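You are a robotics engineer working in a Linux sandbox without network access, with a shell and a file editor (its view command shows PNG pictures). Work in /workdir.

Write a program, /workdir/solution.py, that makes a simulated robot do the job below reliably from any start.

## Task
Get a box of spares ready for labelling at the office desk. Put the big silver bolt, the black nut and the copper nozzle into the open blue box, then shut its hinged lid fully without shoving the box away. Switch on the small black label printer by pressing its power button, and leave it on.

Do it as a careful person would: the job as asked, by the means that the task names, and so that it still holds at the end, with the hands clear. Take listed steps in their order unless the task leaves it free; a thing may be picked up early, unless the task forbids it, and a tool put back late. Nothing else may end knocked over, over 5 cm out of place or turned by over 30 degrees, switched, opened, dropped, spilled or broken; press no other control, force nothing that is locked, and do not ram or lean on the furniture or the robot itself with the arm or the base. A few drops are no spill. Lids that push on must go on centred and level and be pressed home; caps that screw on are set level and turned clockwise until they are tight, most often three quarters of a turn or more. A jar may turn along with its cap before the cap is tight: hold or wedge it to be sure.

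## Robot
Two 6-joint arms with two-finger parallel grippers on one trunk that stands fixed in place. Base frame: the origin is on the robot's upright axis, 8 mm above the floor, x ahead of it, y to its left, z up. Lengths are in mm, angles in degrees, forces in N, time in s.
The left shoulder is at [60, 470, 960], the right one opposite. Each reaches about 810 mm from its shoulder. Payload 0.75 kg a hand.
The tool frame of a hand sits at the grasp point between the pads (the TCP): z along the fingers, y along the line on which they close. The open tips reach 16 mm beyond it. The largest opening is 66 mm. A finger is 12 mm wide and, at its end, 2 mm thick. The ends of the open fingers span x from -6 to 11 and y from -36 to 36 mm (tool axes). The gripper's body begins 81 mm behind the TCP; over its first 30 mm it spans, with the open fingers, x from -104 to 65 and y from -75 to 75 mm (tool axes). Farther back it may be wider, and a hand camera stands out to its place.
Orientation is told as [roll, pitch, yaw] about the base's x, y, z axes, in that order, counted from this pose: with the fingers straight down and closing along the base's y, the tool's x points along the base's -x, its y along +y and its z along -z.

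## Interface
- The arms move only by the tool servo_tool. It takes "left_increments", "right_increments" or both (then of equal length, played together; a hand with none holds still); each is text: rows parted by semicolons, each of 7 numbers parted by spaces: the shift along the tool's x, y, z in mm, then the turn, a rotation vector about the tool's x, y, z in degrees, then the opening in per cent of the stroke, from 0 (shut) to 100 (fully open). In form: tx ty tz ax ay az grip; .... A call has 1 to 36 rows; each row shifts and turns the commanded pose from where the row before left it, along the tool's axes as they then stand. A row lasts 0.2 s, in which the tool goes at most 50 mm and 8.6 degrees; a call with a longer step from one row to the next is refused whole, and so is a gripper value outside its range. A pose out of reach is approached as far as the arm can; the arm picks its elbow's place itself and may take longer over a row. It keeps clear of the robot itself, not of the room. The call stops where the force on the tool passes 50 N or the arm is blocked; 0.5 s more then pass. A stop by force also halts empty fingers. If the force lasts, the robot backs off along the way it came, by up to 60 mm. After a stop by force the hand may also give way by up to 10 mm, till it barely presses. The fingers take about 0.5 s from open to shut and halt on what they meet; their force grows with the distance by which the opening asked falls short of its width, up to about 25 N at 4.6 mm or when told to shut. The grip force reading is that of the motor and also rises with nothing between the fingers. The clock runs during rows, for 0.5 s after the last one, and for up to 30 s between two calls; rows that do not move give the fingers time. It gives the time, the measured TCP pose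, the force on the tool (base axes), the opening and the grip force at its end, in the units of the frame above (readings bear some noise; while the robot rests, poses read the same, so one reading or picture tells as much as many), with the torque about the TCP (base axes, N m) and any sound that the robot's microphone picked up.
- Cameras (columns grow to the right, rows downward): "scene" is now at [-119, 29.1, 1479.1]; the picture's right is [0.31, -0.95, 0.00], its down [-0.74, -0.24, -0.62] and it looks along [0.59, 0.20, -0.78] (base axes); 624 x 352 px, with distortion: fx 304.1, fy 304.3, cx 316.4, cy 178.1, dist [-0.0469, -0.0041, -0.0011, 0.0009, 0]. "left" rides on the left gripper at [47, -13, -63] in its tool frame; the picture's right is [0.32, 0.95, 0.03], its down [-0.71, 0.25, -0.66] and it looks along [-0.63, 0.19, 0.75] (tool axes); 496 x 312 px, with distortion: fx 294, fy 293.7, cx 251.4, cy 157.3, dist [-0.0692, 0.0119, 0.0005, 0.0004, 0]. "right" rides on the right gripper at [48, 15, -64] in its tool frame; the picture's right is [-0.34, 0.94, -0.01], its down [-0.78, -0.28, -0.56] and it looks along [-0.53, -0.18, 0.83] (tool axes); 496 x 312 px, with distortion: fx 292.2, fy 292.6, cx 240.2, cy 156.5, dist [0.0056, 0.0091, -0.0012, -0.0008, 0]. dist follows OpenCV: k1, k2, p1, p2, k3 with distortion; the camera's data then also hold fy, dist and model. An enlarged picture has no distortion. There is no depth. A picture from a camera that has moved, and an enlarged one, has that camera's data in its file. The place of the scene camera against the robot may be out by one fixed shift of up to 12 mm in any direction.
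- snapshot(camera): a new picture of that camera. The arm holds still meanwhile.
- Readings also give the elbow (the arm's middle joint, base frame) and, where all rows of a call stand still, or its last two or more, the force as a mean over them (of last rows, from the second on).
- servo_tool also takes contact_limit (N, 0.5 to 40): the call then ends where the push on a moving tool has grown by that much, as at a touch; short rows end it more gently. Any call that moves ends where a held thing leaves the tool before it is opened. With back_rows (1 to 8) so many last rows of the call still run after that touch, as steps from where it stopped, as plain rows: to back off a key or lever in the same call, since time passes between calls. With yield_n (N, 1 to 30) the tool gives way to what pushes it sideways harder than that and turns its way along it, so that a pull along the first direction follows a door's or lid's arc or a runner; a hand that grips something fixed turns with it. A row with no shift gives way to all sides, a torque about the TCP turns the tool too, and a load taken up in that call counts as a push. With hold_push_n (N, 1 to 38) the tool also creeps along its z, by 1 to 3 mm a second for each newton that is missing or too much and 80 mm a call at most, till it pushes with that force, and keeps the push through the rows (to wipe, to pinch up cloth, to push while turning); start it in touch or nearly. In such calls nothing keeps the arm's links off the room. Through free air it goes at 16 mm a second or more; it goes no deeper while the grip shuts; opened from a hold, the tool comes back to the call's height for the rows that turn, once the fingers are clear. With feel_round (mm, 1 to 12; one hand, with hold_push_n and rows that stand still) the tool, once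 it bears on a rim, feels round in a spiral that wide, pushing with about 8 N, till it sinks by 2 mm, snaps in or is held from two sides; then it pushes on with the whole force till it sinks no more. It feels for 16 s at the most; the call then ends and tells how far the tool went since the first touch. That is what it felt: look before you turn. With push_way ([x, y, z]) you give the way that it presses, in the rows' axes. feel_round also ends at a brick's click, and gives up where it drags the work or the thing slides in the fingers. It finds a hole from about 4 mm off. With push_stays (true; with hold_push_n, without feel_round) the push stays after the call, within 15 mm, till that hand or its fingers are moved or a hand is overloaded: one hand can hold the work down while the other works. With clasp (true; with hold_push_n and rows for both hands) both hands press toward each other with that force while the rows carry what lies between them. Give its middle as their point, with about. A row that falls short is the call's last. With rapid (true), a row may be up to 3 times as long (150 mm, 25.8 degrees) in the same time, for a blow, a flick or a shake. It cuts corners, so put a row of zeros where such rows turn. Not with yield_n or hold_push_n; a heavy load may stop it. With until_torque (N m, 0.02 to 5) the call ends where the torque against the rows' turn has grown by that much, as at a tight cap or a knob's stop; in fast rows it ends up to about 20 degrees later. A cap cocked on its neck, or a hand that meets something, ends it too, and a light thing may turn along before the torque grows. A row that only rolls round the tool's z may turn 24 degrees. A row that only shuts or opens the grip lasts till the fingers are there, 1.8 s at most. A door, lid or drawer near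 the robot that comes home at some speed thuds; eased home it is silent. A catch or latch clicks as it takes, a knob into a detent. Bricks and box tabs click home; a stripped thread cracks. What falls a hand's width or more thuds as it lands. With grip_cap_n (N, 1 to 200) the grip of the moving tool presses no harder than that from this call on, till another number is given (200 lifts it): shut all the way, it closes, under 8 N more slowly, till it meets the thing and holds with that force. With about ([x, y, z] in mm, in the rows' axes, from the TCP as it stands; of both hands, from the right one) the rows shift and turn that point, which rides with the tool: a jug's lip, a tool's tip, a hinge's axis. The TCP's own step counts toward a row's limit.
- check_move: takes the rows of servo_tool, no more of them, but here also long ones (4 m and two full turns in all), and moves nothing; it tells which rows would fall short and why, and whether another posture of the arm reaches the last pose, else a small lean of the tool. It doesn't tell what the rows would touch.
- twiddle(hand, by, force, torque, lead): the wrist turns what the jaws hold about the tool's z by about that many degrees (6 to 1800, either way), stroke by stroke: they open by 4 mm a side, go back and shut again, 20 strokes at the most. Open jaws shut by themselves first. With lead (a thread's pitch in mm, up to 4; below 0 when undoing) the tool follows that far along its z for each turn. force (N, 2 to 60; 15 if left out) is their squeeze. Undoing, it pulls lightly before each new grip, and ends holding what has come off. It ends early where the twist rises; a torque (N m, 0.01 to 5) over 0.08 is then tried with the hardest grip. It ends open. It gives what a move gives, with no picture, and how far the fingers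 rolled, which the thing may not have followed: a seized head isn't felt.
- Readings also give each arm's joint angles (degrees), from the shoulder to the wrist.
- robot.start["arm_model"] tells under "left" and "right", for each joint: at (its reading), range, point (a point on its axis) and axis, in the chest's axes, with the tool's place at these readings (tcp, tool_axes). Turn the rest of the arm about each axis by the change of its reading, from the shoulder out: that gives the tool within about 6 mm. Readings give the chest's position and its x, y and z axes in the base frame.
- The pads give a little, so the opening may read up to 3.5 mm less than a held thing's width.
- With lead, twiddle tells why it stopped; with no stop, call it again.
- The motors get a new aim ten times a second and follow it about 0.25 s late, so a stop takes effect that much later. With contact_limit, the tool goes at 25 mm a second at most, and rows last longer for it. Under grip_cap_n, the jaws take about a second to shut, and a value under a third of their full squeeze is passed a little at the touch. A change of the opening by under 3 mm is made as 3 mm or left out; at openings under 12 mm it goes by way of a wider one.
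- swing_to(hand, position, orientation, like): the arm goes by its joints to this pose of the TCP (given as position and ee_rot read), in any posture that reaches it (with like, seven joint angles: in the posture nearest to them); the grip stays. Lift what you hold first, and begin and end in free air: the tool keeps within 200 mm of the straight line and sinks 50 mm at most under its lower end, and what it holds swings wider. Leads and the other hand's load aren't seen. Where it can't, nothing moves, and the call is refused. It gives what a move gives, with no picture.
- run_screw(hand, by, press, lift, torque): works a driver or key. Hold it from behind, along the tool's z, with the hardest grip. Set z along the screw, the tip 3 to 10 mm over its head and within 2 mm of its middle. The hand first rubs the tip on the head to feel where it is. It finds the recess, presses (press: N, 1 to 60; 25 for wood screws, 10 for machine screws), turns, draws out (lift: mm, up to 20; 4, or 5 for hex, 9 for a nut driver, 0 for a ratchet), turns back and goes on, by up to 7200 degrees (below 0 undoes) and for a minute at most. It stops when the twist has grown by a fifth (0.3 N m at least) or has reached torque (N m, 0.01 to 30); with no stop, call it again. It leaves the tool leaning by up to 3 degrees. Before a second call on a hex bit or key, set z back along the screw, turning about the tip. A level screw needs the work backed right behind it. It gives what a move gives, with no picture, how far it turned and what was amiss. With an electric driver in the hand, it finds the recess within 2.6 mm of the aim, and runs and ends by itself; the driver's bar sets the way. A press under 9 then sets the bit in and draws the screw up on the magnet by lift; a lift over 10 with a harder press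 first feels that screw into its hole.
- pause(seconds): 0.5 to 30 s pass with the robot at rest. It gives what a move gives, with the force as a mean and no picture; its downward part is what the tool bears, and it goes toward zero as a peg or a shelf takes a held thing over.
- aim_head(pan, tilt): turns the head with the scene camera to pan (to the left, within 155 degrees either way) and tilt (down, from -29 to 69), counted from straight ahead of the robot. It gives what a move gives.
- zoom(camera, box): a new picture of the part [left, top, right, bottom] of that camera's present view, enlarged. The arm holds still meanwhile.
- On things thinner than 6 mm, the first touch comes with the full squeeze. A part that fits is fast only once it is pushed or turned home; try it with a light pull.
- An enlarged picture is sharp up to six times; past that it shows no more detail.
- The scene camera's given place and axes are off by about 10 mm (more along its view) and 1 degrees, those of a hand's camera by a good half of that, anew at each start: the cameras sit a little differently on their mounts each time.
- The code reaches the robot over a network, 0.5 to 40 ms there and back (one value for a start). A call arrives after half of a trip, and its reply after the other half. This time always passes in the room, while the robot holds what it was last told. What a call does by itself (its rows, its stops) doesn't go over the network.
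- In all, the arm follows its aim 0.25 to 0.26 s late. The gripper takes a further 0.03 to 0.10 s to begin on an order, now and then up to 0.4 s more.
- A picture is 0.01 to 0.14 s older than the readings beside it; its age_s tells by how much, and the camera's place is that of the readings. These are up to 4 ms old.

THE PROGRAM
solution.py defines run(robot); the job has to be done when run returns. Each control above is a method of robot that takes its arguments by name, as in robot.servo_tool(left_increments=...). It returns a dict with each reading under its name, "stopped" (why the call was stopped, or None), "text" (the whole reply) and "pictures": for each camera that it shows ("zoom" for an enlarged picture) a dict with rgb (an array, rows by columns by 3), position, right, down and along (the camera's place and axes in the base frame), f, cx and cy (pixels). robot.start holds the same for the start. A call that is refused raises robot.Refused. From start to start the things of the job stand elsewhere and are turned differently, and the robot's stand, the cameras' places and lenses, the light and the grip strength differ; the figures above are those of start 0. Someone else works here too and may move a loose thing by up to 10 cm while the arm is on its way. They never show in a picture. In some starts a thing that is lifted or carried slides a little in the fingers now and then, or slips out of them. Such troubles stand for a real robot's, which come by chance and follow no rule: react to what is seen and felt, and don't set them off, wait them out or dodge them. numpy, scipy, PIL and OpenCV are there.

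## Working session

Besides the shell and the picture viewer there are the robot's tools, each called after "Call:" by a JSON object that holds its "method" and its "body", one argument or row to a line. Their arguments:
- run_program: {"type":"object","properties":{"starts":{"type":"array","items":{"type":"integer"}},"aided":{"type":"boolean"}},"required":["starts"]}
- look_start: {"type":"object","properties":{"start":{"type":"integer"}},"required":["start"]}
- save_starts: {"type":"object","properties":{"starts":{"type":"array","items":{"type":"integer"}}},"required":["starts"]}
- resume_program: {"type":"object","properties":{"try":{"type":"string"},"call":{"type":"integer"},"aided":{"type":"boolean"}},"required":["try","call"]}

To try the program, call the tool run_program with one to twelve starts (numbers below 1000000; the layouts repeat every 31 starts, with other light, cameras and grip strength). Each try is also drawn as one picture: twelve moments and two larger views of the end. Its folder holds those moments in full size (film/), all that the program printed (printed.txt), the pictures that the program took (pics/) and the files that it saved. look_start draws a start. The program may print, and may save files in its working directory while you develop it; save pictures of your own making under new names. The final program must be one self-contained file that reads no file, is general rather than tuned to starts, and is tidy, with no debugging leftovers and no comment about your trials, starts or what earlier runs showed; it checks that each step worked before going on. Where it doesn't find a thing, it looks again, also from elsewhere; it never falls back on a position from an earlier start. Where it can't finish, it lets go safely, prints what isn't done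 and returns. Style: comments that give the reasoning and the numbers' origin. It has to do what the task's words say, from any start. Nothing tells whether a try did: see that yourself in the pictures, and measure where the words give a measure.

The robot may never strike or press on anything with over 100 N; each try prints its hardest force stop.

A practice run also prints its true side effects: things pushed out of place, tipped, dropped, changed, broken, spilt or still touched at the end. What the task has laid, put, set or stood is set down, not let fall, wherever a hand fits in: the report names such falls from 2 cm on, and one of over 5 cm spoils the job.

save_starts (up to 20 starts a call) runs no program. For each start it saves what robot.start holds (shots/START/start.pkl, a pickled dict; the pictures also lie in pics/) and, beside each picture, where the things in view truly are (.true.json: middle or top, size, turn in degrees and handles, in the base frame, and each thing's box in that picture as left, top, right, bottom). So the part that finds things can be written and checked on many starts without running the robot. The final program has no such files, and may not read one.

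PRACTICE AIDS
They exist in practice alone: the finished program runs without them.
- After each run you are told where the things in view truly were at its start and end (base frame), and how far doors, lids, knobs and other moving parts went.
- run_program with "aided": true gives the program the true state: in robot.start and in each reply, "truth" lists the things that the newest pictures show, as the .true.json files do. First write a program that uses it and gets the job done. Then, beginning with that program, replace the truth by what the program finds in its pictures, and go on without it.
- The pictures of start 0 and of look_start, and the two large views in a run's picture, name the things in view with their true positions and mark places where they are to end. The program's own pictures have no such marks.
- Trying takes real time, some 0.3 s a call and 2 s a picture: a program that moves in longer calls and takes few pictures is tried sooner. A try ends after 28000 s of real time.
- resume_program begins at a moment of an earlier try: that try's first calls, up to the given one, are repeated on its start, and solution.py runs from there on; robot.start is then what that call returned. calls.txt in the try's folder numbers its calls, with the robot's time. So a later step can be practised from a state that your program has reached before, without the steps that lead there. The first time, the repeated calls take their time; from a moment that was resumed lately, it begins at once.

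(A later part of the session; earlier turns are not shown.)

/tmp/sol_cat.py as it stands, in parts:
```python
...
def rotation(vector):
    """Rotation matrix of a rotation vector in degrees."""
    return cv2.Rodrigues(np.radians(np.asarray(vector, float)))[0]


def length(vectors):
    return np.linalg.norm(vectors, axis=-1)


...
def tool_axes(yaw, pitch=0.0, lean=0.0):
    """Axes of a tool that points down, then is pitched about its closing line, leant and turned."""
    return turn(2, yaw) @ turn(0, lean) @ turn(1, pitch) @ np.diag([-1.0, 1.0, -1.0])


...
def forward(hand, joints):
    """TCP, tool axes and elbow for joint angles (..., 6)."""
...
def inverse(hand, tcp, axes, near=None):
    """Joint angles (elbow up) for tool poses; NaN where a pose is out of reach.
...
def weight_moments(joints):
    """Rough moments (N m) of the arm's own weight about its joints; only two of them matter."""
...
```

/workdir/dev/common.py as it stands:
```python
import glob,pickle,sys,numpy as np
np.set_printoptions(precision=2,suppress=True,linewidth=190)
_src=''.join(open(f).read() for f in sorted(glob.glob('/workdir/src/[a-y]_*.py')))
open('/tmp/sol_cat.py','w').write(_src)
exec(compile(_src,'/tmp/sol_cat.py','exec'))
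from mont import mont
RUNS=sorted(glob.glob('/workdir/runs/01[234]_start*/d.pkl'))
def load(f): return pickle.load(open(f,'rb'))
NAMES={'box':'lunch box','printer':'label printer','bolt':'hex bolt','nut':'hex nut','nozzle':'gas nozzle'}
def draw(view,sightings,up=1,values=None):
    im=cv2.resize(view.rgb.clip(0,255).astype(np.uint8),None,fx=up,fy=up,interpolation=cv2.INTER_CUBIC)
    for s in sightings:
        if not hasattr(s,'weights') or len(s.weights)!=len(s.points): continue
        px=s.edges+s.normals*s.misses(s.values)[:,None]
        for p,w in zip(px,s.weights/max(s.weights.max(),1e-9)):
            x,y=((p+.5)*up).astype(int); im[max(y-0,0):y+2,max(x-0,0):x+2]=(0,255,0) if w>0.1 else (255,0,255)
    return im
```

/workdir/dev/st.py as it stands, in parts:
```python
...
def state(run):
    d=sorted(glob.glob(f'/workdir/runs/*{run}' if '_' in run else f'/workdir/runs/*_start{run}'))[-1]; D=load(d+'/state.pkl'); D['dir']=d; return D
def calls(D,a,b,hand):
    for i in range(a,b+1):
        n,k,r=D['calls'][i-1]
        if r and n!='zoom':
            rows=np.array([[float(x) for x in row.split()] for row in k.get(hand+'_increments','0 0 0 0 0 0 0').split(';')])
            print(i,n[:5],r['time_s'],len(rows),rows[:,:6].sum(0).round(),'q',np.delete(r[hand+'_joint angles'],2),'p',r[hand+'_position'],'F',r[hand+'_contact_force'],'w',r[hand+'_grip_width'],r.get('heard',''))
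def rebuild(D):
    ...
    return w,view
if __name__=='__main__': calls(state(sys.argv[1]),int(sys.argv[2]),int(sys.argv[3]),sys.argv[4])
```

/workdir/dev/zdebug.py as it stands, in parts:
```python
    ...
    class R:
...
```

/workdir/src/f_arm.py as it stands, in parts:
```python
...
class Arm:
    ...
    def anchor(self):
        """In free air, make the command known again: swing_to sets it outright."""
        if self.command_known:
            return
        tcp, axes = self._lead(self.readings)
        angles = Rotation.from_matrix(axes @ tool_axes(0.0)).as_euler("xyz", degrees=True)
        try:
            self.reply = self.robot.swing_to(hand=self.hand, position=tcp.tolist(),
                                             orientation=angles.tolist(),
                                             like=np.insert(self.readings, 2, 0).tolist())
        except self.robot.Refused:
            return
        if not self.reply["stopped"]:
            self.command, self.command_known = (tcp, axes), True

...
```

```bash
cd /workdir/dev && cat > t_cmd.py <<'E'
from st import *
def run_(run,hand,verbose=True):
    D=state(run); r=D['start']; q=np.delete(r[hand+'_joint angles'],2); p,R=forward(hand,q)[:2]; out=[]
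    for i,(n,k,r) in enumerate(D['calls'],1):
        if not r: continue
        if n=='swing_to' and k['hand']==hand:
            p=np.array(k['position']); R=Rotation.from_euler('xyz',k['orientation'],degrees=True).as_matrix()@tool_axes(0.); tag='SW'
        elif hand+'_increments' in k:
            for row in k[hand+'_increments'].split(';'):
                v=np.array(row.split(),float); p=p+R@v[:3]; R=R@rotation(v[3:6])
            tag='%d'%len(k[hand+'_increments'].split(';'))
        else: continue
        q=np.delete(r[hand+'_joint angles'],2)
        if r['stopped']: p,R=forward(hand,q)[:2]; tag+='STOP'
        qc=inverse(hand,p,R,near=q)
        t0,R0,_=forward(hand,q); t1,R1,_=forward(hand,q+1e-3*np.eye(6))
        Jv=(t1-t0)/np.radians(1e-3)/1000; Jw=Rotation.from_matrix(R1@R0.T).as_rotvec()/np.radians(1e-3)
        tau=-(Jv@r[hand+'_contact_force']+Jw@r[hand+'_ft_torque'])
        out.append((i,tag,qc-q,tau,weight_moments(q),r))
    return out
if __name__=='__main__':
    o=run_(sys.argv[1],sys.argv[2])
    n=25; res=np.zeros((len(o),3))
    for j in range(3):
        A=np.array([[x[3][j],x[4][j],1] for x in o]); b=np.array([x[2][j] for x in o])
        c=np.linalg.lstsq(A[:n],b[:n],rcond=None)[0]; print(j,c); res[:,j]=b-A@c
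    last=np.zeros(3)
    for x,r in zip(o,res):
        if np.abs(r-last).max()>.25: print(x[0],x[1],r,x[5]['text'][:230].replace('\n',' | ') if len(sys.argv)>3 else ''); last=r
E
python t_cmd.py 12 right t
```

```text
0 [ 0.19  0.   -0.08]
1 [ 0.16 -0.03 -0.38]
2 [ 0.1  -0.27  0.82]
7 SW [0.07 0.29 0.33] time_s: 11.3 | left_position: [59.8, 663.4, 1147.2] | left_ee_rot: [0.3, -10.5, 90.1] | left_contact_force: [1.8, 6.9, 10.1] | left_ft_torque: [-0.45, 0.08, 0.05] | left_grip_width: 66.0 | left_finger_force: 0.0 | left_joint angles: [-89.6, -35
8 20 [-0.28 -0.27  0.04] time_s: 15.9 | left_position: [59.8, 663.4, 1147.2] | left_ee_rot: [0.3, -10.5, 90.1] | left_contact_force: [2.8, 7.5, 11.1] | left_ft_torque: [-0.44, 0.08, 0.05] | left_grip_width: 66.0 | left_finger_force: 0.1 | left_joint angles: [-89.6, -35
9 1 [0.05 0.43 0.26] time_s: 16.8 | left_position: [59.8, 663.4, 1147.2] | left_ee_rot: [0.3, -10.5, 90.1] | left_contact_force: [2.6, 7.9, 11.4] | left_ft_torque: [-0.48, 0.06, 0.07] | left_grip_width: 66.0 | left_finger_force: 0.0 | left_joint angles: [-89.6, -35
20 28 [-0.08  0.69  0.19] time_s: 39.3 | left_position: [59.8, 663.4, 1147.1] | left_ee_rot: [0.3, -10.5, 90.1] | left_contact_force: [2.4, 8.6, 9.6] | left_ft_torque: [-0.48, 0.09, 0.07] | left_grip_width: 66.0 | left_finger_force: 0.1 | left_joint angles: [-89.6, -35.
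22 16 [-0.16 -0.93 -0.25] time_s: 44.2 | left_position: [59.8, 663.4, 1147.1] | left_ee_rot: [0.3, -10.5, 90.1] | left_contact_force: [2.8, 7.3, 9.9] | left_ft_torque: [-0.45, 0.09, 0.07] | left_grip_width: 66.0 | left_finger_force: 0.0 | left_joint angles: [-89.6, -35.
24 1 [0.1  0.52 0.02] time_s: 45.7 | left_position: [59.8, 663.4, 1147.1] | left_ee_rot: [0.3, -10.5, 90.1] | left_contact_force: [1.9, 8.7, 10.1] | left_ft_torque: [-0.49, 0.09, 0.03] | left_grip_width: 66.0 | left_finger_force: 0.0 | left_joint angles: [-89.6, -35
26 12 [ 0.07 -0.95  0.11] time_s: 50.0 | left_position: [59.8, 663.4, 1147.1] | left_ee_rot: [0.3, -10.5, 90.1] | left_contact_force: [1.9, 7.1, 10.6] | left_ft_torque: [-0.46, 0.1, 0.12] | left_grip_width: 66.0 | left_finger_force: 0.1 | left_joint angles: [-89.6, -35.
29 34 [-0.05  0.43 -0.2 ] time_s: 59.3 | left_position: [59.8, 663.4, 1147.1] | left_ee_rot: [0.3, -10.5, 90.1] | left_contact_force: [2.5, 8.0, 9.8] | left_ft_torque: [-0.43, 0.11, 0.03] | left_grip_width: 66.0 | left_finger_force: 0.1 | left_joint angles: [-89.6, -35.
30 1 [ 0.22 -1.29 -0.32] time_s: 60.1 | left_position: [59.8, 663.4, 1147.1] | left_ee_rot: [0.3, -10.5, 90.1] | left_contact_force: [1.5, 7.6, 10.3] | left_ft_torque: [-0.47, 0.06, 0.05] | left_grip_width: 66.0 | left_finger_force: 0.1 | left_joint angles: [-89.6, -35
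31 1 [ 0.02  0.45 -0.15] time_s: 60.8 | left_position: [59.8, 663.4, 1147.1] | left_ee_rot: [0.3, -10.5, 90.1] | left_contact_force: [2.2, 7.9, 9.3] | left_ft_torque: [-0.44, 0.04, 0.06] | left_grip_width: 66.0 | left_finger_force: 0.0 | left_joint angles: [-89.6, -35.
34 2 [-0.08  0.41  0.33] time_s: 63.4 | left_position: [59.8, 663.3, 1147.1] | left_ee_rot: [0.3, -10.5, 90.1] | left_contact_force: [1.8, 8.4, 9.6] | left_mean force: [1.75, 8.07, 9.83] | left_ft_torque: [-0.44, 0.05, 0.07] | left_grip_width: 66.0 | left_finger_force:
35 6 [-0.12 -1.47 -0.19] time_s: 65.1 | left_position: [59.8, 663.3, 1147.1] | left_ee_rot: [0.3, -10.5, 90.1] | left_contact_force: [1.8, 8.9, 9.6] | left_ft_torque: [-0.47, 0.05, 0.04] | left_grip_width: 66.0 | left_finger_force: 0.1 | left_joint angles: [-89.6, -35.
36 1 [-0.1   0.72  0.  ] time_s: 65.9 | left_position: [59.8, 663.3, 1147.1] | left_ee_rot: [0.3, -10.5, 90.1] | left_contact_force: [1.5, 7.5, 10.4] | left_ft_torque: [-0.43, 0.11, 0.06] | left_grip_width: 66.0 | left_finger_force: 0.0 | left_joint angles: [-89.6, -35
37 1 [ 0.32  0.63 -0.05] time_s: 66.6 | left_position: [59.8, 663.3, 1147.1] | left_ee_rot: [0.3, -10.5, 90.1] | left_contact_force: [2.5, 7.9, 10.1] | left_ft_torque: [-0.45, 0.07, 0.07] | left_grip_width: 66.0 | left_finger_force: 0.0 | left_joint angles: [-89.6, -35
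39 10 [ 0.17 -0.26  0.19] time_s: 69.3 | left_position: [59.8, 663.3, 1147.1] | left_ee_rot: [0.3, -10.5, 90.1] | left_contact_force: [1.8, 7.7, 9.4] | left_ft_torque: [-0.44, 0.07, 0.07] | left_grip_width: 66.0 | left_finger_force: 0.0 | left_joint angles: [-89.6, -35.
40 2 [ 0.15 -0.63 -0.16] time_s: 70.4 | left_position: [59.8, 663.3, 1147.1] | left_ee_rot: [0.3, -10.5, 90.1] | left_contact_force: [1.7, 7.8, 10.0] | left_mean force: [1.97, 7.98, 9.7] | left_ft_torque: [-0.43, 0.08, 0.08] | left_grip_width: 66.0 | left_finger_force:
41 7STOP [0.07 0.89 0.51] time_s: 72.6 | left_position: [59.7, 663.3, 1147.1] | left_ee_rot: [0.3, -10.5, 90.1] | left_contact_force: [0.6, 1.1, 1.5] | left_ft_torque: [-0.02, 0.06, 0.03] | left_grip_width: 66.0 | left_finger_force: 0.1 | left_joint angles: [-89.7, -35.
48 SW [ 0.13 -0.96 -0.01] time_s: 80.6 | left_position: [60.6, 664.7, 1147.6] | left_ee_rot: [-0.1, -10.2, 90.2] | left_contact_force: [1.6, 9.6, 8.4] | left_ft_torque: [0.44, 0.11, 0.08] | left_grip_width: 66.0 | left_finger_force: 0.0 | left_joint angles: [-89.8, -34.
49 36 [-0.31  0.52 -0.12] time_s: 90.1 | left_position: [60.4, 664.5, 1147.5] | left_ee_rot: [-0.1, -10.2, 90.2] | left_contact_force: [1.5, 9.8, 7.3] | left_ft_torque: [0.44, 0.07, 0.07] | left_grip_width: 66.0 | left_finger_force: 0.0 | left_joint angles: [-89.9, -34.
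54 36 [ 0.16  0.52 -0.06] time_s: 104.7 | left_position: [60.4, 664.4, 1147.5] | left_ee_rot: [-0.1, -10.2, 90.2] | left_contact_force: [1.9, 10.2, 7.1] | left_ft_torque: [0.43, 0.11, 0.06] | left_grip_width: 66.0 | left_finger_force: 0.0 | left_joint angles: [-89.9, -3
55 7 [0.22 0.39 0.33] time_s: 106.7 | left_position: [60.4, 664.4, 1147.5] | left_ee_rot: [-0.1, -10.2, 90.2] | left_contact_force: [0.7, 9.3, 7.6] | left_ft_torque: [0.41, 0.05, 0.07] | left_grip_width: 66.0 | left_finger_force: 0.1 | left_joint angles: [-89.9, -34
56 2 [0.25 0.14 0.4 ] time_s: 108.0 | left_position: [60.4, 664.4, 1147.5] | left_ee_rot: [-0.1, -10.2, 90.2] | left_contact_force: [1.7, 8.8, 7.6] | left_mean force: [2.22, 9.33, 7.66] | left_ft_torque: [0.4, 0.05, 0.06] | left_grip_width: 66.0 | left_finger_force:
59 3 [ 0.36 -1.68  0.06] time_s: 110.8 | left_position: [60.4, 664.4, 1147.5] | left_ee_rot: [-0.1, -10.2, 90.2] | left_contact_force: [1.6, 9.1, 6.4] | left_ft_torque: [0.43, 0.09, 0.04] | left_grip_width: 66.0 | left_finger_force: 0.1 | left_joint angles: [-89.9, -34
62 10 [ 0.2  -0.2   0.14] time_s: 114.2 | left_position: [60.4, 664.4, 1147.5] | left_ee_rot: [-0.1, -10.2, 90.2] | left_contact_force: [1.7, 9.3, 7.2] | left_ft_torque: [0.44, 0.08, 0.07] | left_grip_width: 66.0 | left_finger_force: 0.1 | left_joint angles: [-89.9, -34
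63 1 [ 0.52 -1.62 -0.01] time_s: 115.0 | left_position: [60.4, 664.4, 1147.5] | left_ee_rot: [-0.1, -10.2, 90.2] | left_contact_force: [2.5, 9.3, 7.0] | left_ft_torque: [0.42, 0.1, 0.08] | left_grip_width: 66.0 | left_finger_force: 0.1 | left_joint angles: [-89.9, -34.
65 2 [ 0.36 -2.02 -0.45] time_s: 116.9 | left_position: [60.4, 664.4, 1147.5] | left_ee_rot: [-0.1, -10.2, 90.2] | left_contact_force: [3.1, 9.2, 7.3] | left_mean force: [1.97, 9.21, 7.42] | left_ft_torque: [0.42, 0.08, 0.04] | left_grip_width: 66.0 | left_finger_force
66 7 [ 0.32 -1.43  0.06] time_s: 118.8 | left_position: [60.4, 664.4, 1147.5] | left_ee_rot: [-0.1, -10.2, 90.2] | left_contact_force: [3.1, 8.6, 6.6] | left_ft_torque: [0.43, 0.13, 0.06] | left_grip_width: 66.0 | left_finger_force: 0.2 | left_joint angles: [-89.9, -34
67 36 [0.22 0.22 0.47] time_s: 127.7 | left_position: [60.4, 664.4, 1147.5] | left_ee_rot: [-0.1, -10.2, 90.2] | left_contact_force: [1.1, 8.9, 8.4] | left_ft_torque: [0.43, 0.07, 0.07] | left_grip_width: 66.0 | left_finger_force: 0.1 | left_joint angles: [-89.9, -34
69 1 [-0.06 -2.74 -0.01] time_s: 132.9 | left_position: [60.4, 664.4, 1147.5] | left_ee_rot: [-0.1, -10.2, 90.2] | left_contact_force: [2.0, 9.7, 6.6] | left_ft_torque: [0.39, 0.08, 0.08] | left_grip_width: 66.0 | left_finger_force: 0.1 | left_joint angles: [-89.9, -34
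71 1 [ 0.01 -1.8   0.06] time_s: 134.4 | left_position: [60.4, 664.4, 1147.5] | left_ee_rot: [-0.1, -10.2, 90.2] | left_contact_force: [2.4, 9.5, 7.2] | left_ft_torque: [0.42, 0.13, 0.06] | left_grip_width: 66.0 | left_finger_force: 0.0 | left_joint angles: [-89.9, -34
74 9 [ 0.24 -0.23  0.79] time_s: 136.9 | left_position: [60.4, 664.4, 1147.5] | left_ee_rot: [-0.1, -10.2, 90.2] | left_contact_force: [1.8, 9.0, 7.1] | left_ft_torque: [0.43, 0.07, 0.04] | left_grip_width: 66.0 | left_finger_force: 0.2 | left_joint angles: [-89.9, -34
75 1 [0.07 0.07 0.94] time_s: 137.7 | left_position: [60.4, 664.4, 1147.5] | left_ee_rot: [-0.1, -10.2, 90.2] | left_contact_force: [2.5, 8.7, 6.3] | left_ft_torque: [0.42, 0.11, 0.07] | left_grip_width: 66.0 | left_finger_force: 0.1 | left_joint angles: [-89.9, -34
76 1 [-0.01 -0.39  0.56] time_s: 138.5 | left_position: [60.4, 664.4, 1147.5] | left_ee_rot: [-0.1, -10.2, 90.2] | left_contact_force: [2.0, 9.5, 7.2] | left_ft_torque: [0.43, 0.09, 0.08] | left_grip_width: 66.0 | left_finger_force: 0.1 | left_joint angles: [-89.9, -34
77 1 [-0.26 -0.71  0.14] time_s: 139.3 | left_position: [60.4, 664.4, 1147.5] | left_ee_rot: [-0.1, -10.2, 90.2] | left_contact_force: [2.4, 9.6, 6.8] | left_ft_torque: [0.43, 0.1, 0.06] | left_grip_width: 66.0 | left_finger_force: 0.1 | left_joint angles: [-89.9, -34.
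78 2 [-0.16  0.44  0.6 ] time_s: 141.3 | left_position: [60.4, 664.3, 1147.5] | left_ee_rot: [-0.1, -10.2, 90.2] | left_contact_force: [1.7, 9.6, 7.2] | left_mean force: [2.09, 9.36, 7.36] | left_ft_torque: [0.42, 0.09, 0.1] | left_grip_width: 66.0 | left_finger_force:
79 8 [-0.   -1.16  0.22] time_s: 143.6 | left_position: [60.4, 664.3, 1147.4] | left_ee_rot: [-0.1, -10.2, 90.2] | left_contact_force: [1.0, 9.6, 6.3] | left_ft_torque: [0.39, 0.11, 0.11] | left_grip_width: 66.0 | left_finger_force: 0.0 | left_joint angles: [-89.9, -34
80 9 [ 0.32 -1.86 -0.33] time_s: 146.0 | left_position: [60.4, 664.3, 1147.4] | left_ee_rot: [-0.1, -10.2, 90.2] | left_contact_force: [1.8, 10.0, 7.3] | left_ft_torque: [0.4, 0.08, 0.08] | left_grip_width: 66.0 | left_finger_force: 0.1 | left_joint angles: [-89.9, -34
81 1 [0.31 0.55 0.5 ] time_s: 146.8 | left_position: [60.4, 664.3, 1147.4] | left_ee_rot: [-0.1, -10.2, 90.2] | left_contact_force: [2.4, 9.1, 8.0] | left_ft_torque: [0.38, 0.07, 0.04] | left_grip_width: 66.0 | left_finger_force: 0.1 | left_joint angles: [-89.9, -34
82 1 [ 0.12 -1.77 -0.07] time_s: 147.7 | left_position: [60.4, 664.3, 1147.4] | left_ee_rot: [-0.1, -10.2, 90.2] | left_contact_force: [1.5, 9.8, 7.9] | left_ft_torque: [0.4, 0.08, 0.05] | left_grip_width: 66.0 | left_finger_force: 0.1 | left_joint angles: [-89.9, -34.
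83 2 [ 0.19 -1.31  0.4 ] time_s: 148.8 | left_position: [60.4, 664.3, 1147.4] | left_ee_rot: [-0.1, -10.2, 90.2] | left_contact_force: [2.0, 9.2, 7.0] | left_mean force: [2.19, 9.24, 7.12] | left_ft_torque: [0.4, 0.08, 0.08] | left_grip_width: 66.0 | left_finger_force:
85 7 [ 0.13 -1.7   0.15] time_s: 151.6 | left_position: [60.4, 664.3, 1147.4] | left_ee_rot: [-0.1, -10.2, 90.2] | left_contact_force: [2.2, 9.0, 7.6] | left_ft_torque: [0.41, 0.11, 0.07] | left_grip_width: 66.0 | left_finger_force: 0.1 | left_joint angles: [-89.9, -34
86 1 [ 0.11 -1.18  0.14] time_s: 152.3 | left_position: [60.4, 664.3, 1147.4] | left_ee_rot: [-0.1, -10.2, 90.2] | left_contact_force: [1.5, 9.2, 7.3] | left_ft_torque: [0.4, 0.09, 0.13] | left_grip_width: 66.0 | left_finger_force: 0.1 | left_joint angles: [-89.9, -34.
89 25 [ 0.23 -0.31  0.55] time_s: 159.9 | left_position: [60.4, 664.3, 1147.4] | left_ee_rot: [-0.1, -10.2, 90.2] | left_contact_force: [2.3, 7.9, 6.5] | left_ft_torque: [0.4, 0.08, 0.08] | left_grip_width: 66.0 | left_finger_force: 0.0 | left_joint angles: [-89.9, -34.
90 1 [ 0.01 -2.26 -0.42] time_s: 160.6 | left_position: [60.4, 664.3, 1147.4] | left_ee_rot: [-0.1, -10.2, 90.2] | left_contact_force: [2.2, 9.8, 6.5] | left_ft_torque: [0.38, 0.1, 0.07] | left_grip_width: 66.0 | left_finger_force: 0.0 | left_joint angles: [-89.9, -34.
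91 1 [ 0.2  -1.29 -0.38] time_s: 161.4 | left_position: [60.4, 664.3, 1147.4] | left_ee_rot: [-0.1, -10.2, 90.2] | left_contact_force: [1.6, 8.5, 7.2] | left_ft_torque: [0.41, 0.1, 0.07] | left_grip_width: 66.0 | left_finger_force: 0.0 | left_joint angles: [-89.9, -34.
93 2 [ 0.22 -1.09  0.26] time_s: 162.8 | left_position: [60.4, 664.3, 1147.4] | left_ee_rot: [-0.1, -10.2, 90.2] | left_contact_force: [2.0, 8.8, 6.8] | left_mean force: [1.9, 8.86, 7.16] | left_ft_torque: [0.41, 0.11, 0.08] | left_grip_width: 66.0 | left_finger_force:
94 7 [ 0.26 -2.1   0.07] time_s: 164.8 | left_position: [60.4, 664.3, 1147.4] | left_ee_rot: [-0.1, -10.2, 90.2] | left_contact_force: [1.3, 9.4, 7.3] | left_ft_torque: [0.4, 0.1, 0.07] | left_grip_width: 66.0 | left_finger_force: 0.1 | left_joint angles: [-89.9, -34.9
96 10 [0.11 0.53 0.41] time_s: 167.5 | left_position: [60.4, 664.3, 1147.4] | left_ee_rot: [-0.1, -10.2, 90.2] | left_contact_force: [3.1, 8.7, 7.1] | left_ft_torque: [0.42, 0.11, 0.05] | left_grip_width: 66.0 | left_finger_force: 0.1 | left_joint angles: [-89.9, -34
97 1 [0.09 0.24 0.53] time_s: 168.2 | left_position: [60.4, 664.3, 1147.4] | left_ee_rot: [-0.1, -10.2, 90.2] | left_contact_force: [1.1, 8.8, 6.8] | left_ft_torque: [0.42, 0.07, 0.11] | left_grip_width: 66.0 | left_finger_force: 0.1 | left_joint angles: [-89.9, -34
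98 1 [ 0.27 -2.29 -0.07] time_s: 169.0 | left_position: [60.4, 664.3, 1147.4] | left_ee_rot: [-0.1, -10.2, 90.2] | left_contact_force: [1.8, 9.7, 6.7] | left_ft_torque: [0.42, 0.1, 0.06] | left_grip_width: 66.0 | left_finger_force: 0.0 | left_joint angles: [-89.9, -34.
99 1 [ 0.43 -1.97  0.06] time_s: 169.7 | left_position: [60.4, 664.3, 1147.4] | left_ee_rot: [-0.1, -10.2, 90.2] | left_contact_force: [1.7, 9.7, 7.3] | left_ft_torque: [0.37, 0.07, 0.07] | left_grip_width: 66.0 | left_finger_force: 0.0 | left_joint angles: [-89.9, -34
100 2 [ 0.31 -2.46 -0.13] time_s: 170.9 | left_position: [60.4, 664.3, 1147.4] | left_ee_rot: [-0.1, -10.2, 90.2] | left_contact_force: [2.0, 7.9, 7.4] | left_mean force: [2.15, 9.03, 6.91] | left_ft_torque: [0.42, 0.11, 0.06] | left_grip_width: 66.0 | left_finger_force
101 7 [ 0.43 -2.17  0.23] time_s: 172.8 | left_position: [60.4, 664.3, 1147.4] | left_ee_rot: [-0.1, -10.2, 90.2] | left_contact_force: [1.7, 8.7, 5.9] | left_ft_torque: [0.42, 0.06, 0.09] | left_grip_width: 66.0 | left_finger_force: 0.1 | left_joint angles: [-89.9, -34
102 16 [-0.12 -2.43  0.33] time_s: 177.3 | left_position: [60.4, 664.3, 1147.4] | left_ee_rot: [-0.1, -10.2, 90.2] | left_contact_force: [1.5, 9.1, 6.9] | left_ft_torque: [0.42, 0.08, 0.04] | left_grip_width: 66.0 | left_finger_force: 0.0 | left_joint angles: [-89.9, -34
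103 1 [-0.01 -2.43  0.74] time_s: 178.0 | left_position: [60.4, 664.3, 1147.4] | left_ee_rot: [-0.1, -10.2, 90.2] | left_contact_force: [1.7, 9.7, 6.6] | left_ft_torque: [0.38, 0.09, 0.06] | left_grip_width: 66.0 | left_finger_force: 0.0 | left_joint angles: [-89.9, -34
106 10 [0.34 0.43 1.03] time_s: 180.8 | left_position: [60.4, 664.3, 1147.4] | left_ee_rot: [-0.1, -10.2, 90.2] | left_contact_force: [1.8, 8.6, 6.6] | left_ft_torque: [0.39, 0.13, 0.05] | left_grip_width: 66.0 | left_finger_force: 0.2 | left_joint angles: [-89.9, -34
< truncated lines 60-142 >
...| left_ee_rot: [-0.1, -10.1, 90.2] | left_contact_force: [1.1, 8.4, 5.3] | left_ft_torque: [0.38, 0.1, 0.07] | left_grip_width: 66.0 | left_finger_force: 0.1 | left_joint angles: [-89.9, -34.
258 1 [ 1.62  6.97 -9.33] time_s: 368.5 | left_position: [60.4, 663.8, 1147.2] | left_ee_rot: [-0.1, -10.1, 90.2] | left_contact_force: [1.8, 8.2, 6.0] | left_ft_torque: [0.36, 0.05, 0.09] | left_grip_width: 66.0 | left_finger_force: 0.0 | left_joint angles: [-89.9, -34
261 2 [ 1.53  7.26 -8.72] time_s: 371.4 | left_position: [60.4, 663.8, 1147.2] | left_ee_rot: [-0.1, -10.1, 90.2] | left_contact_force: [1.6, 8.5, 6.2] | left_mean force: [1.92, 8.05, 5.58] | left_ft_torque: [0.38, 0.07, 0.11] | left_grip_width: 66.0 | left_finger_force
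263 2 [ 1.42  6.54 -9.12] time_s: 373.0 | left_position: [60.4, 663.8, 1147.2] | left_ee_rot: [-0.1, -10.1, 90.2] | left_contact_force: [1.2, 8.5, 5.7] | left_mean force: [1.64, 8.11, 5.69] | left_ft_torque: [0.35, 0.08, 0.01] | left_grip_width: 66.0 | left_finger_force
264 6 [ 0.84  4.47 -6.02] time_s: 374.8 | left_position: [60.4, 663.8, 1147.2] | left_ee_rot: [-0.1, -10.1, 90.2] | left_contact_force: [2.3, 8.4, 5.3] | left_ft_torque: [0.36, 0.08, 0.08] | left_grip_width: 66.0 | left_finger_force: 0.1 | left_joint angles: [-89.9, -34
265 1 [ 0.5   5.26 -5.95] time_s: 375.5 | left_position: [60.4, 663.8, 1147.2] | left_ee_rot: [-0.1, -10.1, 90.2] | left_contact_force: [1.5, 8.3, 5.5] | left_ft_torque: [0.39, 0.08, 0.04] | left_grip_width: 66.0 | left_finger_force: 0.1 | left_joint angles: [-89.9, -34
266 1 [ 0.63  5.08 -5.53] time_s: 376.3 | left_position: [60.4, 663.8, 1147.2] | left_ee_rot: [-0.1, -10.1, 90.2] | left_contact_force: [1.4, 8.9, 5.8] | left_ft_torque: [0.37, 0.1, 0.06] | left_grip_width: 66.0 | left_finger_force: 0.0 | left_joint angles: [-89.9, -34.
274 1 [ 0.66  4.61 -5.62] time_s: 381.7 | left_position: [60.4, 663.8, 1147.2] | left_ee_rot: [-0.1, -10.1, 90.2] | left_contact_force: [1.5, 7.6, 5.5] | left_ft_torque: [0.34, 0.05, 0.06] | left_grip_width: 66.0 | left_finger_force: 0.1 | left_joint angles: [-89.9, -34
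275 1 [ 0.87  5.22 -5.82] time_s: 382.5 | left_position: [60.4, 663.8, 1147.2] | left_ee_rot: [-0.1, -10.1, 90.2] | left_contact_force: [1.5, 8.6, 5.5] | left_ft_torque: [0.34, 0.07, 0.08] | left_grip_width: 66.0 | left_finger_force: 0.1 | left_joint angles: [-89.9, -34
277 1 [ 1.03  4.89 -5.45] time_s: 384.0 | left_position: [60.4, 663.8, 1147.2] | left_ee_rot: [-0.1, -10.1, 90.2] | left_contact_force: [1.5, 8.0, 6.0] | left_ft_torque: [0.34, 0.06, 0.06] | left_grip_width: 66.0 | left_finger_force: 0.0 | left_joint angles: [-89.9, -34
278 1 [ 0.75  4.73 -5.28] time_s: 384.7 | left_position: [60.4, 663.8, 1147.2] | left_ee_rot: [-0.1, -10.1, 90.2] | left_contact_force: [1.4, 8.4, 5.7] | left_ft_torque: [0.35, 0.05, 0.06] | left_grip_width: 66.0 | left_finger_force: 0.0 | left_joint angles: [-89.9, -34
280 1 [ 0.54  4.02 -5.21] time_s: 386.3 | left_position: [60.4, 663.7, 1147.2] | left_ee_rot: [-0.1, -10.1, 90.2] | left_contact_force: [2.2, 8.3, 6.0] | left_ft_torque: [0.37, 0.08, 0.08] | left_grip_width: 66.0 | left_finger_force: 0.0 | left_joint angles: [-89.9, -34
281 1 [ 0.34  3.06 -4.93] time_s: 387.1 | left_position: [60.4, 663.7, 1147.2] | left_ee_rot: [-0.1, -10.1, 90.2] | left_contact_force: [1.0, 7.8, 5.1] | left_ft_torque: [0.35, 0.08, 0.03] | left_grip_width: 66.0 | left_finger_force: 0.0 | left_joint angles: [-89.9, -34
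282 1 [ 0.66  3.16 -4.69] time_s: 387.8 | left_position: [60.4, 663.7, 1147.2] | left_ee_rot: [-0.1, -10.1, 90.2] | left_contact_force: [1.9, 8.4, 6.8] | left_ft_torque: [0.38, 0.08, 0.08] | left_grip_width: 66.0 | left_finger_force: 0.1 | left_joint angles: [-89.9, -34
284 1 [ 0.5   3.13 -4.43] time_s: 389.3 | left_position: [60.4, 663.7, 1147.2] | left_ee_rot: [-0.1, -10.1, 90.2] | left_contact_force: [1.9, 8.7, 5.9] | left_ft_torque: [0.33, 0.1, 0.07] | left_grip_width: 66.0 | left_finger_force: 0.0 | left_joint angles: [-89.9, -34.
286 1 [ 0.52  3.18 -4.07] time_s: 390.8 | left_position: [60.4, 663.7, 1147.2] | left_ee_rot: [-0.1, -10.1, 90.2] | left_contact_force: [1.5, 8.4, 5.4] | left_ft_torque: [0.38, 0.09, 0.08] | left_grip_width: 66.0 | left_finger_force: 0.1 | left_joint angles: [-89.9, -34
289 1 [ 0.55  3.35 -3.73] time_s: 393.1 | left_position: [60.4, 663.7, 1147.2] | left_ee_rot: [-0.1, -10.1, 90.2] | left_contact_force: [1.3, 7.7, 5.8] | left_ft_torque: [0.4, 0.06, 0.11] | left_grip_width: 66.0 | left_finger_force: 0.2 | left_joint angles: [-89.9, -34.
291 6 [ 0.86  3.72 -6.78] time_s: 395.7 | left_position: [60.4, 663.7, 1147.2] | left_ee_rot: [-0.1, -10.1, 90.2] | left_contact_force: [1.2, 9.1, 6.4] | left_ft_torque: [0.36, 0.09, 0.07] | left_grip_width: 66.0 | left_finger_force: 0.0 | left_joint angles: [-89.9, -34
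292 5 [ 1.21  5.41 -9.54] time_s: 397.2 | left_position: [60.4, 663.7, 1147.2] | left_ee_rot: [-0.1, -10.1, 90.2] | left_contact_force: [3.0, 7.9, 5.4] | left_ft_torque: [0.37, 0.1, 0.09] | left_grip_width: 66.0 | left_finger_force: 0.1 | left_joint angles: [-89.9, -34.
293 1 [ 1.46  6.38 -8.73] time_s: 398.2 | left_position: [60.4, 663.7, 1147.2] | left_ee_rot: [-0.1, -10.1, 90.2] | left_contact_force: [2.1, 8.3, 6.1] | left_ft_torque: [0.35, 0.06, 0.07] | left_grip_width: 66.0 | left_finger_force: 0.2 | left_joint angles: [-89.9, -34
296 2 [ 1.65  6.73 -8.35] time_s: 401.0 | left_position: [60.4, 663.7, 1147.2] | left_ee_rot: [-0.1, -10.1, 90.2] | left_contact_force: [1.5, 8.5, 5.8] | left_mean force: [1.74, 7.95, 5.42] | left_ft_torque: [0.33, 0.04, 0.08] | left_grip_width: 66.0 | left_finger_force
299 6 [ 0.59  5.89 -6.86] time_s: 404.6 | left_position: [60.4, 663.7, 1147.2] | left_ee_rot: [-0.1, -10.1, 90.2] | left_contact_force: [1.5, 7.7, 4.4] | left_ft_torque: [0.37, 0.11, 0.01] | left_grip_width: 66.0 | left_finger_force: 0.1 | left_joint angles: [-89.9, -34
300 1 [ 0.46  5.59 -7.05] time_s: 405.3 | left_position: [60.4, 663.7, 1147.2] | left_ee_rot: [-0.1, -10.1, 90.2] | left_contact_force: [0.9, 8.7, 5.2] | left_ft_torque: [0.37, 0.11, 0.07] | left_grip_width: 66.0 | left_finger_force: 0.1 | left_joint angles: [-89.9, -34
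302 1 [ 0.59  5.75 -6.77] time_s: 406.8 | left_position: [60.4, 663.7, 1147.2] | left_ee_rot: [-0.1, -10.1, 90.2] | left_contact_force: [2.0, 9.2, 5.1] | left_ft_torque: [0.36, 0.07, 0.06] | left_grip_width: 66.0 | left_finger_force: 0.1 | left_joint angles: [-89.9, -34
305 6 [ 0.51  5.66 -6.1 ] time_s: 408.7 | left_position: [60.4, 663.7, 1147.2] | left_ee_rot: [-0.1, -10.1, 90.2] | left_contact_force: [0.9, 8.7, 5.0] | left_ft_torque: [0.32, 0.1, 0.05] | left_grip_width: 66.0 | left_finger_force: 0.1 | left_joint angles: [-89.9, -34.
307 1 [ 0.47  5.37 -6.17] time_s: 410.2 | left_position: [60.4, 663.7, 1147.2] | left_ee_rot: [-0.1, -10.1, 90.2] | left_contact_force: [1.4, 8.2, 4.8] | left_ft_torque: [0.34, 0.05, 0.05] | left_grip_width: 66.0 | left_finger_force: 0.2 | left_joint angles: [-89.9, -34
314 1 [ 0.58  4.87 -6.18] time_s: 415.5 | left_position: [60.4, 663.7, 1147.2] | left_ee_rot: [-0.1, -10.1, 90.2] | left_contact_force: [2.4, 8.1, 5.5] | left_ft_torque: [0.35, 0.05, 0.05] | left_grip_width: 66.0 | left_finger_force: 0.1 | left_joint angles: [-89.9, -34
315 1 [ 0.44  4.12 -6.06] time_s: 416.2 | left_position: [60.4, 663.7, 1147.2] | left_ee_rot: [-0.1, -10.1, 90.2] | left_contact_force: [1.0, 7.3, 6.5] | left_ft_torque: [0.34, 0.09, 0.11] | left_grip_width: 66.0 | left_finger_force: 0.1 | left_joint angles: [-89.9, -34
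316 1 [ 0.52  3.52 -5.82] time_s: 417.0 | left_position: [60.4, 663.7, 1147.2] | left_ee_rot: [-0.1, -10.1, 90.2] | left_contact_force: [1.4, 7.5, 5.4] | left_ft_torque: [0.34, 0.1, 0.09] | left_grip_width: 66.0 | left_finger_force: 0.1 | left_joint angles: [-89.9, -34.
317 1 [ 0.57  3.53 -5.56] time_s: 417.7 | left_position: [60.4, 663.7, 1147.2] | left_ee_rot: [-0.1, -10.1, 90.2] | left_contact_force: [2.1, 7.5, 5.3] | left_ft_torque: [0.34, 0.05, 0.08] | left_grip_width: 66.0 | left_finger_force: 0.0 | left_joint angles: [-89.9, -34
318 1 [ 0.59  3.77 -5.94] time_s: 418.5 | left_position: [60.4, 663.7, 1147.2] | left_ee_rot: [-0.1, -10.1, 90.2] | left_contact_force: [1.8, 8.3, 4.4] | left_ft_torque: [0.39, 0.09, 0.07] | left_grip_width: 66.0 | left_finger_force: 0.0 | left_joint angles: [-89.9, -34
319 1 [ 0.78  3.57 -5.26] time_s: 419.2 | left_position: [60.4, 663.7, 1147.2] | left_ee_rot: [-0.1, -10.1, 90.2] | left_contact_force: [1.9, 8.5, 5.0] | left_ft_torque: [0.38, 0.06, 0.09] | left_grip_width: 66.0 | left_finger_force: 0.1 | left_joint angles: [-89.9, -34
321 1 [ 0.88  3.69 -4.95] time_s: 420.7 | left_position: [60.4, 663.7, 1147.2] | left_ee_rot: [-0.1, -10.1, 90.2] | left_contact_force: [1.4, 7.7, 4.7] | left_ft_torque: [0.33, 0.06, 0.06] | left_grip_width: 66.0 | left_finger_force: 0.1 | left_joint angles: [-89.9, -34
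323 1 [ 0.86  3.73 -4.68] time_s: 422.2 | left_position: [60.4, 663.7, 1147.2] | left_ee_rot: [-0.1, -10.1, 90.2] | left_contact_force: [1.9, 7.8, 5.7] | left_ft_torque: [0.38, 0.1, 0.08] | left_grip_width: 66.0 | left_finger_force: 0.1 | left_joint angles: [-89.9, -34.
326 6 [ 0.7   5.87 -6.46] time_s: 425.6 | left_position: [60.4, 663.7, 1147.2] | left_ee_rot: [-0.1, -10.1, 90.2] | left_contact_force: [1.7, 8.6, 5.6] | left_ft_torque: [0.33, 0.05, 0.09] | left_grip_width: 66.0 | left_finger_force: 0.1 | left_joint angles: [-89.9, -34
327 6 [ 1.41  4.86 -8.22] time_s: 427.4 | left_position: [60.4, 663.7, 1147.2] | left_ee_rot: [-0.1, -10.1, 90.2] | left_contact_force: [0.9, 8.0, 5.1] | left_ft_torque: [0.37, 0.07, 0.1] | left_grip_width: 66.0 | left_finger_force: 0.0 | left_joint angles: [-89.9, -34.
328 1 [ 1.7   6.62 -8.  ] time_s: 428.1 | left_position: [60.4, 663.7, 1147.2] | left_ee_rot: [-0.1, -10.1, 90.2] | left_contact_force: [2.2, 7.7, 4.9] | left_ft_torque: [0.32, 0.08, 0.07] | left_grip_width: 66.0 | left_finger_force: 0.1 | left_joint angles: [-89.9, -34
329 1 [ 1.73  6.39 -7.45] time_s: 428.9 | left_position: [60.4, 663.7, 1147.2] | left_ee_rot: [-0.1, -10.1, 90.2] | left_contact_force: [1.1, 8.4, 5.1] | left_ft_torque: [0.37, 0.09, 0.04] | left_grip_width: 66.0 | left_finger_force: 0.1 | left_joint angles: [-89.9, -34
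331 2 [ 1.47  6.29 -7.3 ] time_s: 431.0 | left_position: [60.4, 663.7, 1147.2] | left_ee_rot: [-0.1, -10.1, 90.2] | left_contact_force: [2.4, 7.7, 5.8] | left_mean force: [1.77, 7.82, 5.37] | left_ft_torque: [0.3, 0.12, 0.04] | left_grip_width: 66.0 | left_finger_force:
333 9 [ 2.2   4.68 -8.48] time_s: 433.5 | left_position: [60.4, 663.7, 1147.2] | left_ee_rot: [-0.1, -10.1, 90.2] | left_contact_force: [1.7, 7.8, 5.7] | left_ft_torque: [0.32, 0.06, 0.08] | left_grip_width: 66.0 | left_finger_force: 0.0 | left_joint angles: [-89.9, -34
334 1 [ 2.29  6.37 -8.19] time_s: 434.3 | left_position: [60.4, 663.7, 1147.2] | left_ee_rot: [-0.1, -10.1, 90.2] | left_contact_force: [2.1, 8.2, 5.2] | left_ft_torque: [0.34, 0.06, 0.06] | left_grip_width: 66.0 | left_finger_force: 0.0 | left_joint angles: [-89.9, -34
338 15 [ 0.32  3.62 -3.88] time_s: 439.7 | left_position: [60.4, 663.7, 1147.2] | left_ee_rot: [-0.1, -10.1, 90.2] | left_contact_force: [1.5, 7.8, 5.6] | left_ft_torque: [0.36, 0.06, 0.07] | left_grip_width: 66.0 | left_finger_force: 0.0 | left_joint angles: [-89.9, -34
339 1 [-0.19  3.93 -4.35] time_s: 440.4 | left_position: [60.4, 663.7, 1147.2] | left_ee_rot: [-0.1, -10.1, 90.2] | left_contact_force: [1.3, 7.1, 5.2] | left_ft_torque: [0.37, 0.08, 0.07] | left_grip_width: 66.0 | left_finger_force: 0.1 | left_joint angles: [-89.9, -34
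341 1 [-0.36  4.1  -4.09] time_s: 441.9 | left_position: [60.4, 663.7, 1147.2] | left_ee_rot: [-0.1, -10.1, 90.2] | left_contact_force: [1.5, 8.1, 4.9] | left_ft_torque: [0.34, 0.1, 0.03] | left_grip_width: 66.0 | left_finger_force: 0.1 | left_joint angles: [-89.9, -34.
344 8 [ 0.3   2.04 -2.1 ] time_s: 445.6 | left_position: [60.4, 663.7, 1147.2] | left_ee_rot: [-0.1, -10.1, 90.2] | left_contact_force: [1.8, 8.3, 4.8] | left_ft_torque: [0.31, 0.08, 0.09] | left_grip_width: 66.0 | left_finger_force: 0.0 | left_joint angles: [-89.9, -34
345 1 [-0.25  2.14 -2.32] time_s: 446.4 | left_position: [60.4, 663.7, 1147.2] | left_ee_rot: [-0.1, -10.1, 90.2] | left_contact_force: [1.3, 8.0, 5.2] | left_ft_torque: [0.36, 0.08, 0.07] | left_grip_width: 66.0 | left_finger_force: 0.1 | left_joint angles: [-89.9, -34
349 2 [ 0.23  1.99 -1.67] time_s: 448.9 | left_position: [60.4, 663.7, 1147.2] | left_ee_rot: [-0.1, -10.1, 90.2] | left_contact_force: [2.0, 6.4, 6.0] | left_ft_torque: [0.36, 0.07, 0.08] | left_grip_width: 66.0 | left_finger_force: 0.2 | left_joint angles: [-89.9, -34
350 1 [-0.18  2.16 -2.33] time_s: 449.7 | left_position: [60.4, 663.7, 1147.2] | left_ee_rot: [-0.1, -10.1, 90.2] | left_contact_force: [2.0, 7.7, 3.8] | left_ft_torque: [0.32, 0.1, 0.09] | left_grip_width: 66.0 | left_finger_force: 0.1 | left_joint angles: [-89.9, -34.
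353 5 [ 0.31  0.8  -2.91] time_s: 452.7 | left_position: [60.4, 663.6, 1147.2] | left_ee_rot: [-0.1, -10.1, 90.2] | left_contact_force: [1.8, 9.1, 5.8] | left_ft_torque: [0.32, 0.09, 0.05] | left_grip_width: 66.0 | left_finger_force: 0.1 | left_joint angles: [-89.9, -34
354 1 [-0.5   2.46 -2.53] time_s: 453.5 | left_position: [60.4, 663.7, 1147.2] | left_ee_rot: [-0.1, -10.1, 90.2] | left_contact_force: [1.7, 8.0, 5.2] | left_ft_torque: [0.35, 0.08, 0.07] | left_grip_width: 66.0 | left_finger_force: 0.1 | left_joint angles: [-89.9, -34
355 7 [ 0.26  2.6  -4.73] time_s: 455.6 | left_position: [60.4, 663.7, 1147.1] | left_ee_rot: [-0.1, -10.1, 90.2] | left_contact_force: [1.6, 8.1, 4.6] | left_ft_torque: [0.34, 0.04, 0.06] | left_grip_width: 66.0 | left_finger_force: 0.0 | left_joint angles: [-89.9, -34
356 1 [-0.31  4.36 -4.33] time_s: 456.3 | left_position: [60.4, 663.6, 1147.1] | left_ee_rot: [-0.1, -10.1, 90.2] | left_contact_force: [1.4, 8.3, 5.8] | left_ft_torque: [0.32, 0.09, 0.07] | left_grip_width: 66.0 | left_finger_force: 0.1 | left_joint angles: [-89.9, -34
359 2 [-0.21  3.99 -4.11] time_s: 459.1 | left_position: [60.4, 663.6, 1147.1] | left_ee_rot: [-0.1, -10.1, 90.2] | left_contact_force: [0.5, 8.1, 5.4] | left_mean force: [1.59, 7.72, 5.39] | left_ft_torque: [0.34, 0.07, 0.07] | left_grip_width: 66.0 | left_finger_force
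361 32 [ 9.15 -2.66 -4.33] time_s: 466.3 | left_position: [60.4, 663.6, 1147.1] | left_ee_rot: [-0.1, -10.1, 90.2] | left_contact_force: [1.4, 8.3, 5.4] | left_ft_torque: [0.36, 0.08, 0.05] | left_grip_width: 66.0 | left_finger_force: 0.2 | left_joint angles: [-89.9, -34
362 1 [10.61 -2.17 -4.91] time_s: 467.2 | left_position: [60.4, 663.6, 1147.1] | left_ee_rot: [-0.1, -10.1, 90.2] | left_contact_force: [1.6, 7.1, 5.6] | left_ft_torque: [0.34, 0.08, 0.08] | left_grip_width: 66.0 | left_finger_force: 0.1 | left_joint angles: [-89.9, -34
```

```bash
cd /workdir/dev && cat > t_cmd2.py <<'E'
from t_cmd import *
# stiffness from clean runs
O=[]
for s,h in (('14','left'),('10','left'),('10','right'),('24','left'),('24','right'),('3','left'),('3','right')): O+=run_(s,h)[2:60]
C=[]
for j in range(6):
    A=np.array([[x[3][j],x[4][j],1] for x in O]); b=np.array([x[2][j] for x in O]); ok=np.isfinite(b)
    for _ in range(3):
        c=np.linalg.lstsq(A[ok],b[ok],rcond=None)[0]; e=b-A@c; ok=np.abs(e)<3*np.nanstd(e[ok])
    print(j,c.round(3).tolist(),'%.2f'%e[ok].std(),ok.mean().round(2)); C.append(c)
C=np.array(C)
o=run_('12','right'); last=np.zeros(3)
for x in o:
    q=np.delete(x[5]['right_joint angles'],2)
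    d=forward('right',q+x[2])[0]-forward('right',q+C[:,0]*x[3]+C[:,1]*x[4]+C[:,2])[0]
    if length(d-last)>14: print(x[0],x[1],d.round(),end=' | '); last=d
D=state('12')
for i in (133,134,135,136,137):
    t=D['calls'][i-1][2]['text']; print('\n',i,[l for l in t.split('\n') if not l.startswith(('left','right_e','right_j','chest','head','time','right_f','truth'))][:8])
E
python t_cmd2.py | cut -c1-1500
```

```text
0 [0.009, 0.0, -0.015] 0.17 0.98
1 [0.244, -0.153, 0.255] 1.13 1.0
2 [0.098, -0.112, 0.096] 0.42 0.99
3 [0.129, 0.0, 0.056] 0.25 0.97
4 [0.005, 0.0, -0.023] 0.33 0.99
5 [1.798, 0.0, 0.065] 0.29 0.98
41 7STOP [ -4.  -6. -14.] | 48 SW [-1.  1.  1.] | 65 2 [ 2.  8. 16.] | 67 36 [ -1.  -2. -15.] | 69 1 [ 5.  2. 22.] | 71 1 [1. 1. 7.] | 74 9 [-4.  2. -6.] | 77 1 [ 3. -3.  7.] | 78 2 [ -5.  -5. -13.] | 79 8 [-0. -2.  0.] | 81 1 [ -4.   2. -15.] | 82 1 [ 0.  3. 11.] | 89 25 [-3.  1. -4.] | 90 1 [ 1.  5. 20.] | 91 1 [-1.  2.  5.] | 96 10 [ -3.  -4. -17.] | 98 1 [ 2.  5. 19.] | 106 10 [ -7.   0. -20.] | 108 7 [ 0. -0. 10.] | 121 1 [-4. -1. -6.] | 127 21 [ -5.  -3. -23.] | 128 1 [ 2.  0. 12.] | 130 1 [ -5.  -3. -24.] | 133 9 [1. 2. 6.] | 135 1 [-6.  3. -8.] | 139 1 [ 4.  0. 21.] | 140 1 [-1. -2.  1.] | 150 1 [ 3. -0. 18.] | 153 11 [1. 1. 3.] | 156 1 [-12.   6. -13.] | 157 7 [-2.  2.  1.] | 166 2 [-14.  -9. -18.] | 167 7 [3. 5. 2.] | 188 23 [ -1.   5. -34.] | 199 7 [  4.   6. -13.] | 200 8 [10.  7.  2.] | 201 1 [  7.  10. -26.] | 206 9 [12. 10.  1.] | 207 1 [ 16.  11. -21.] | 216 7 [ 9.  7. -1.] | 224 1 [ 11.  12. -24.] | 230 1 [  2.   2. -37.] | 245 1 [  2.   2. -19.] | 257 17 [ 13.   9. -14.] | 259 1 [ 11.  12. -29.] | 265 1 [  2.   2. -35.] | 281 1 [ 3.  2. -9.] | 293 1 [ 11.  11. -23.] | 299 6 [  1.   6. -35.] | 315 1 [  3.   2. -15.] | 326 6 [  1.   4. -38.] | 327 6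 [ 11.  10. -13.] | 328 1 [ 11.  12. -31.] | 333 9 [13.  9.  1.] | 334 1 [ 14.  11. -13.] | 338 15 [ 3.  3. -6.] | 361 32 [19. 14. 32.] | 
 133 ['right_position: [582.8, -222.8, 821.1]', 'right_contact_force: [16.3, 7.9, 20.2]', 'right_grip_width: 16.8', "right joints allow a turn about the tool's z of: [130.0, -210.0]"]

 134 ['right_position: [583.0, -222.8, 820.6]', 'right_contact_force: [18.9, 8.0, 29.2]', 'right_grip_width: 16.8', "right joints allow a turn about the tool's z of: [130.0, -210.0]"]

 135 ['right_position: [583.0, -222.7, 820.0]', 'right_contact_force: [-1.3, -2.0, 28.1]', 'right_grip_width: 17.0', "right joints allow a turn about the tool's z of: [130.0, -210.0]"]

 136 ['right_position: [582.8, -222.8, 819.9]', 'right_contact_force: [0.5, -2.9, 25.0]', 'right_grip_width: 17.3', "right joints allow a turn about the tool's z of: [130.0, -210.0]"]

 137 ['right_position: [572.4, -224.1, 851.7]', 'right_contact_force: [-3.2, -2.3, -8.3]', 'right_grip_width: 17.3', "right joints allow a turn about the tool's z of: [130.0, -210.0]"]
```

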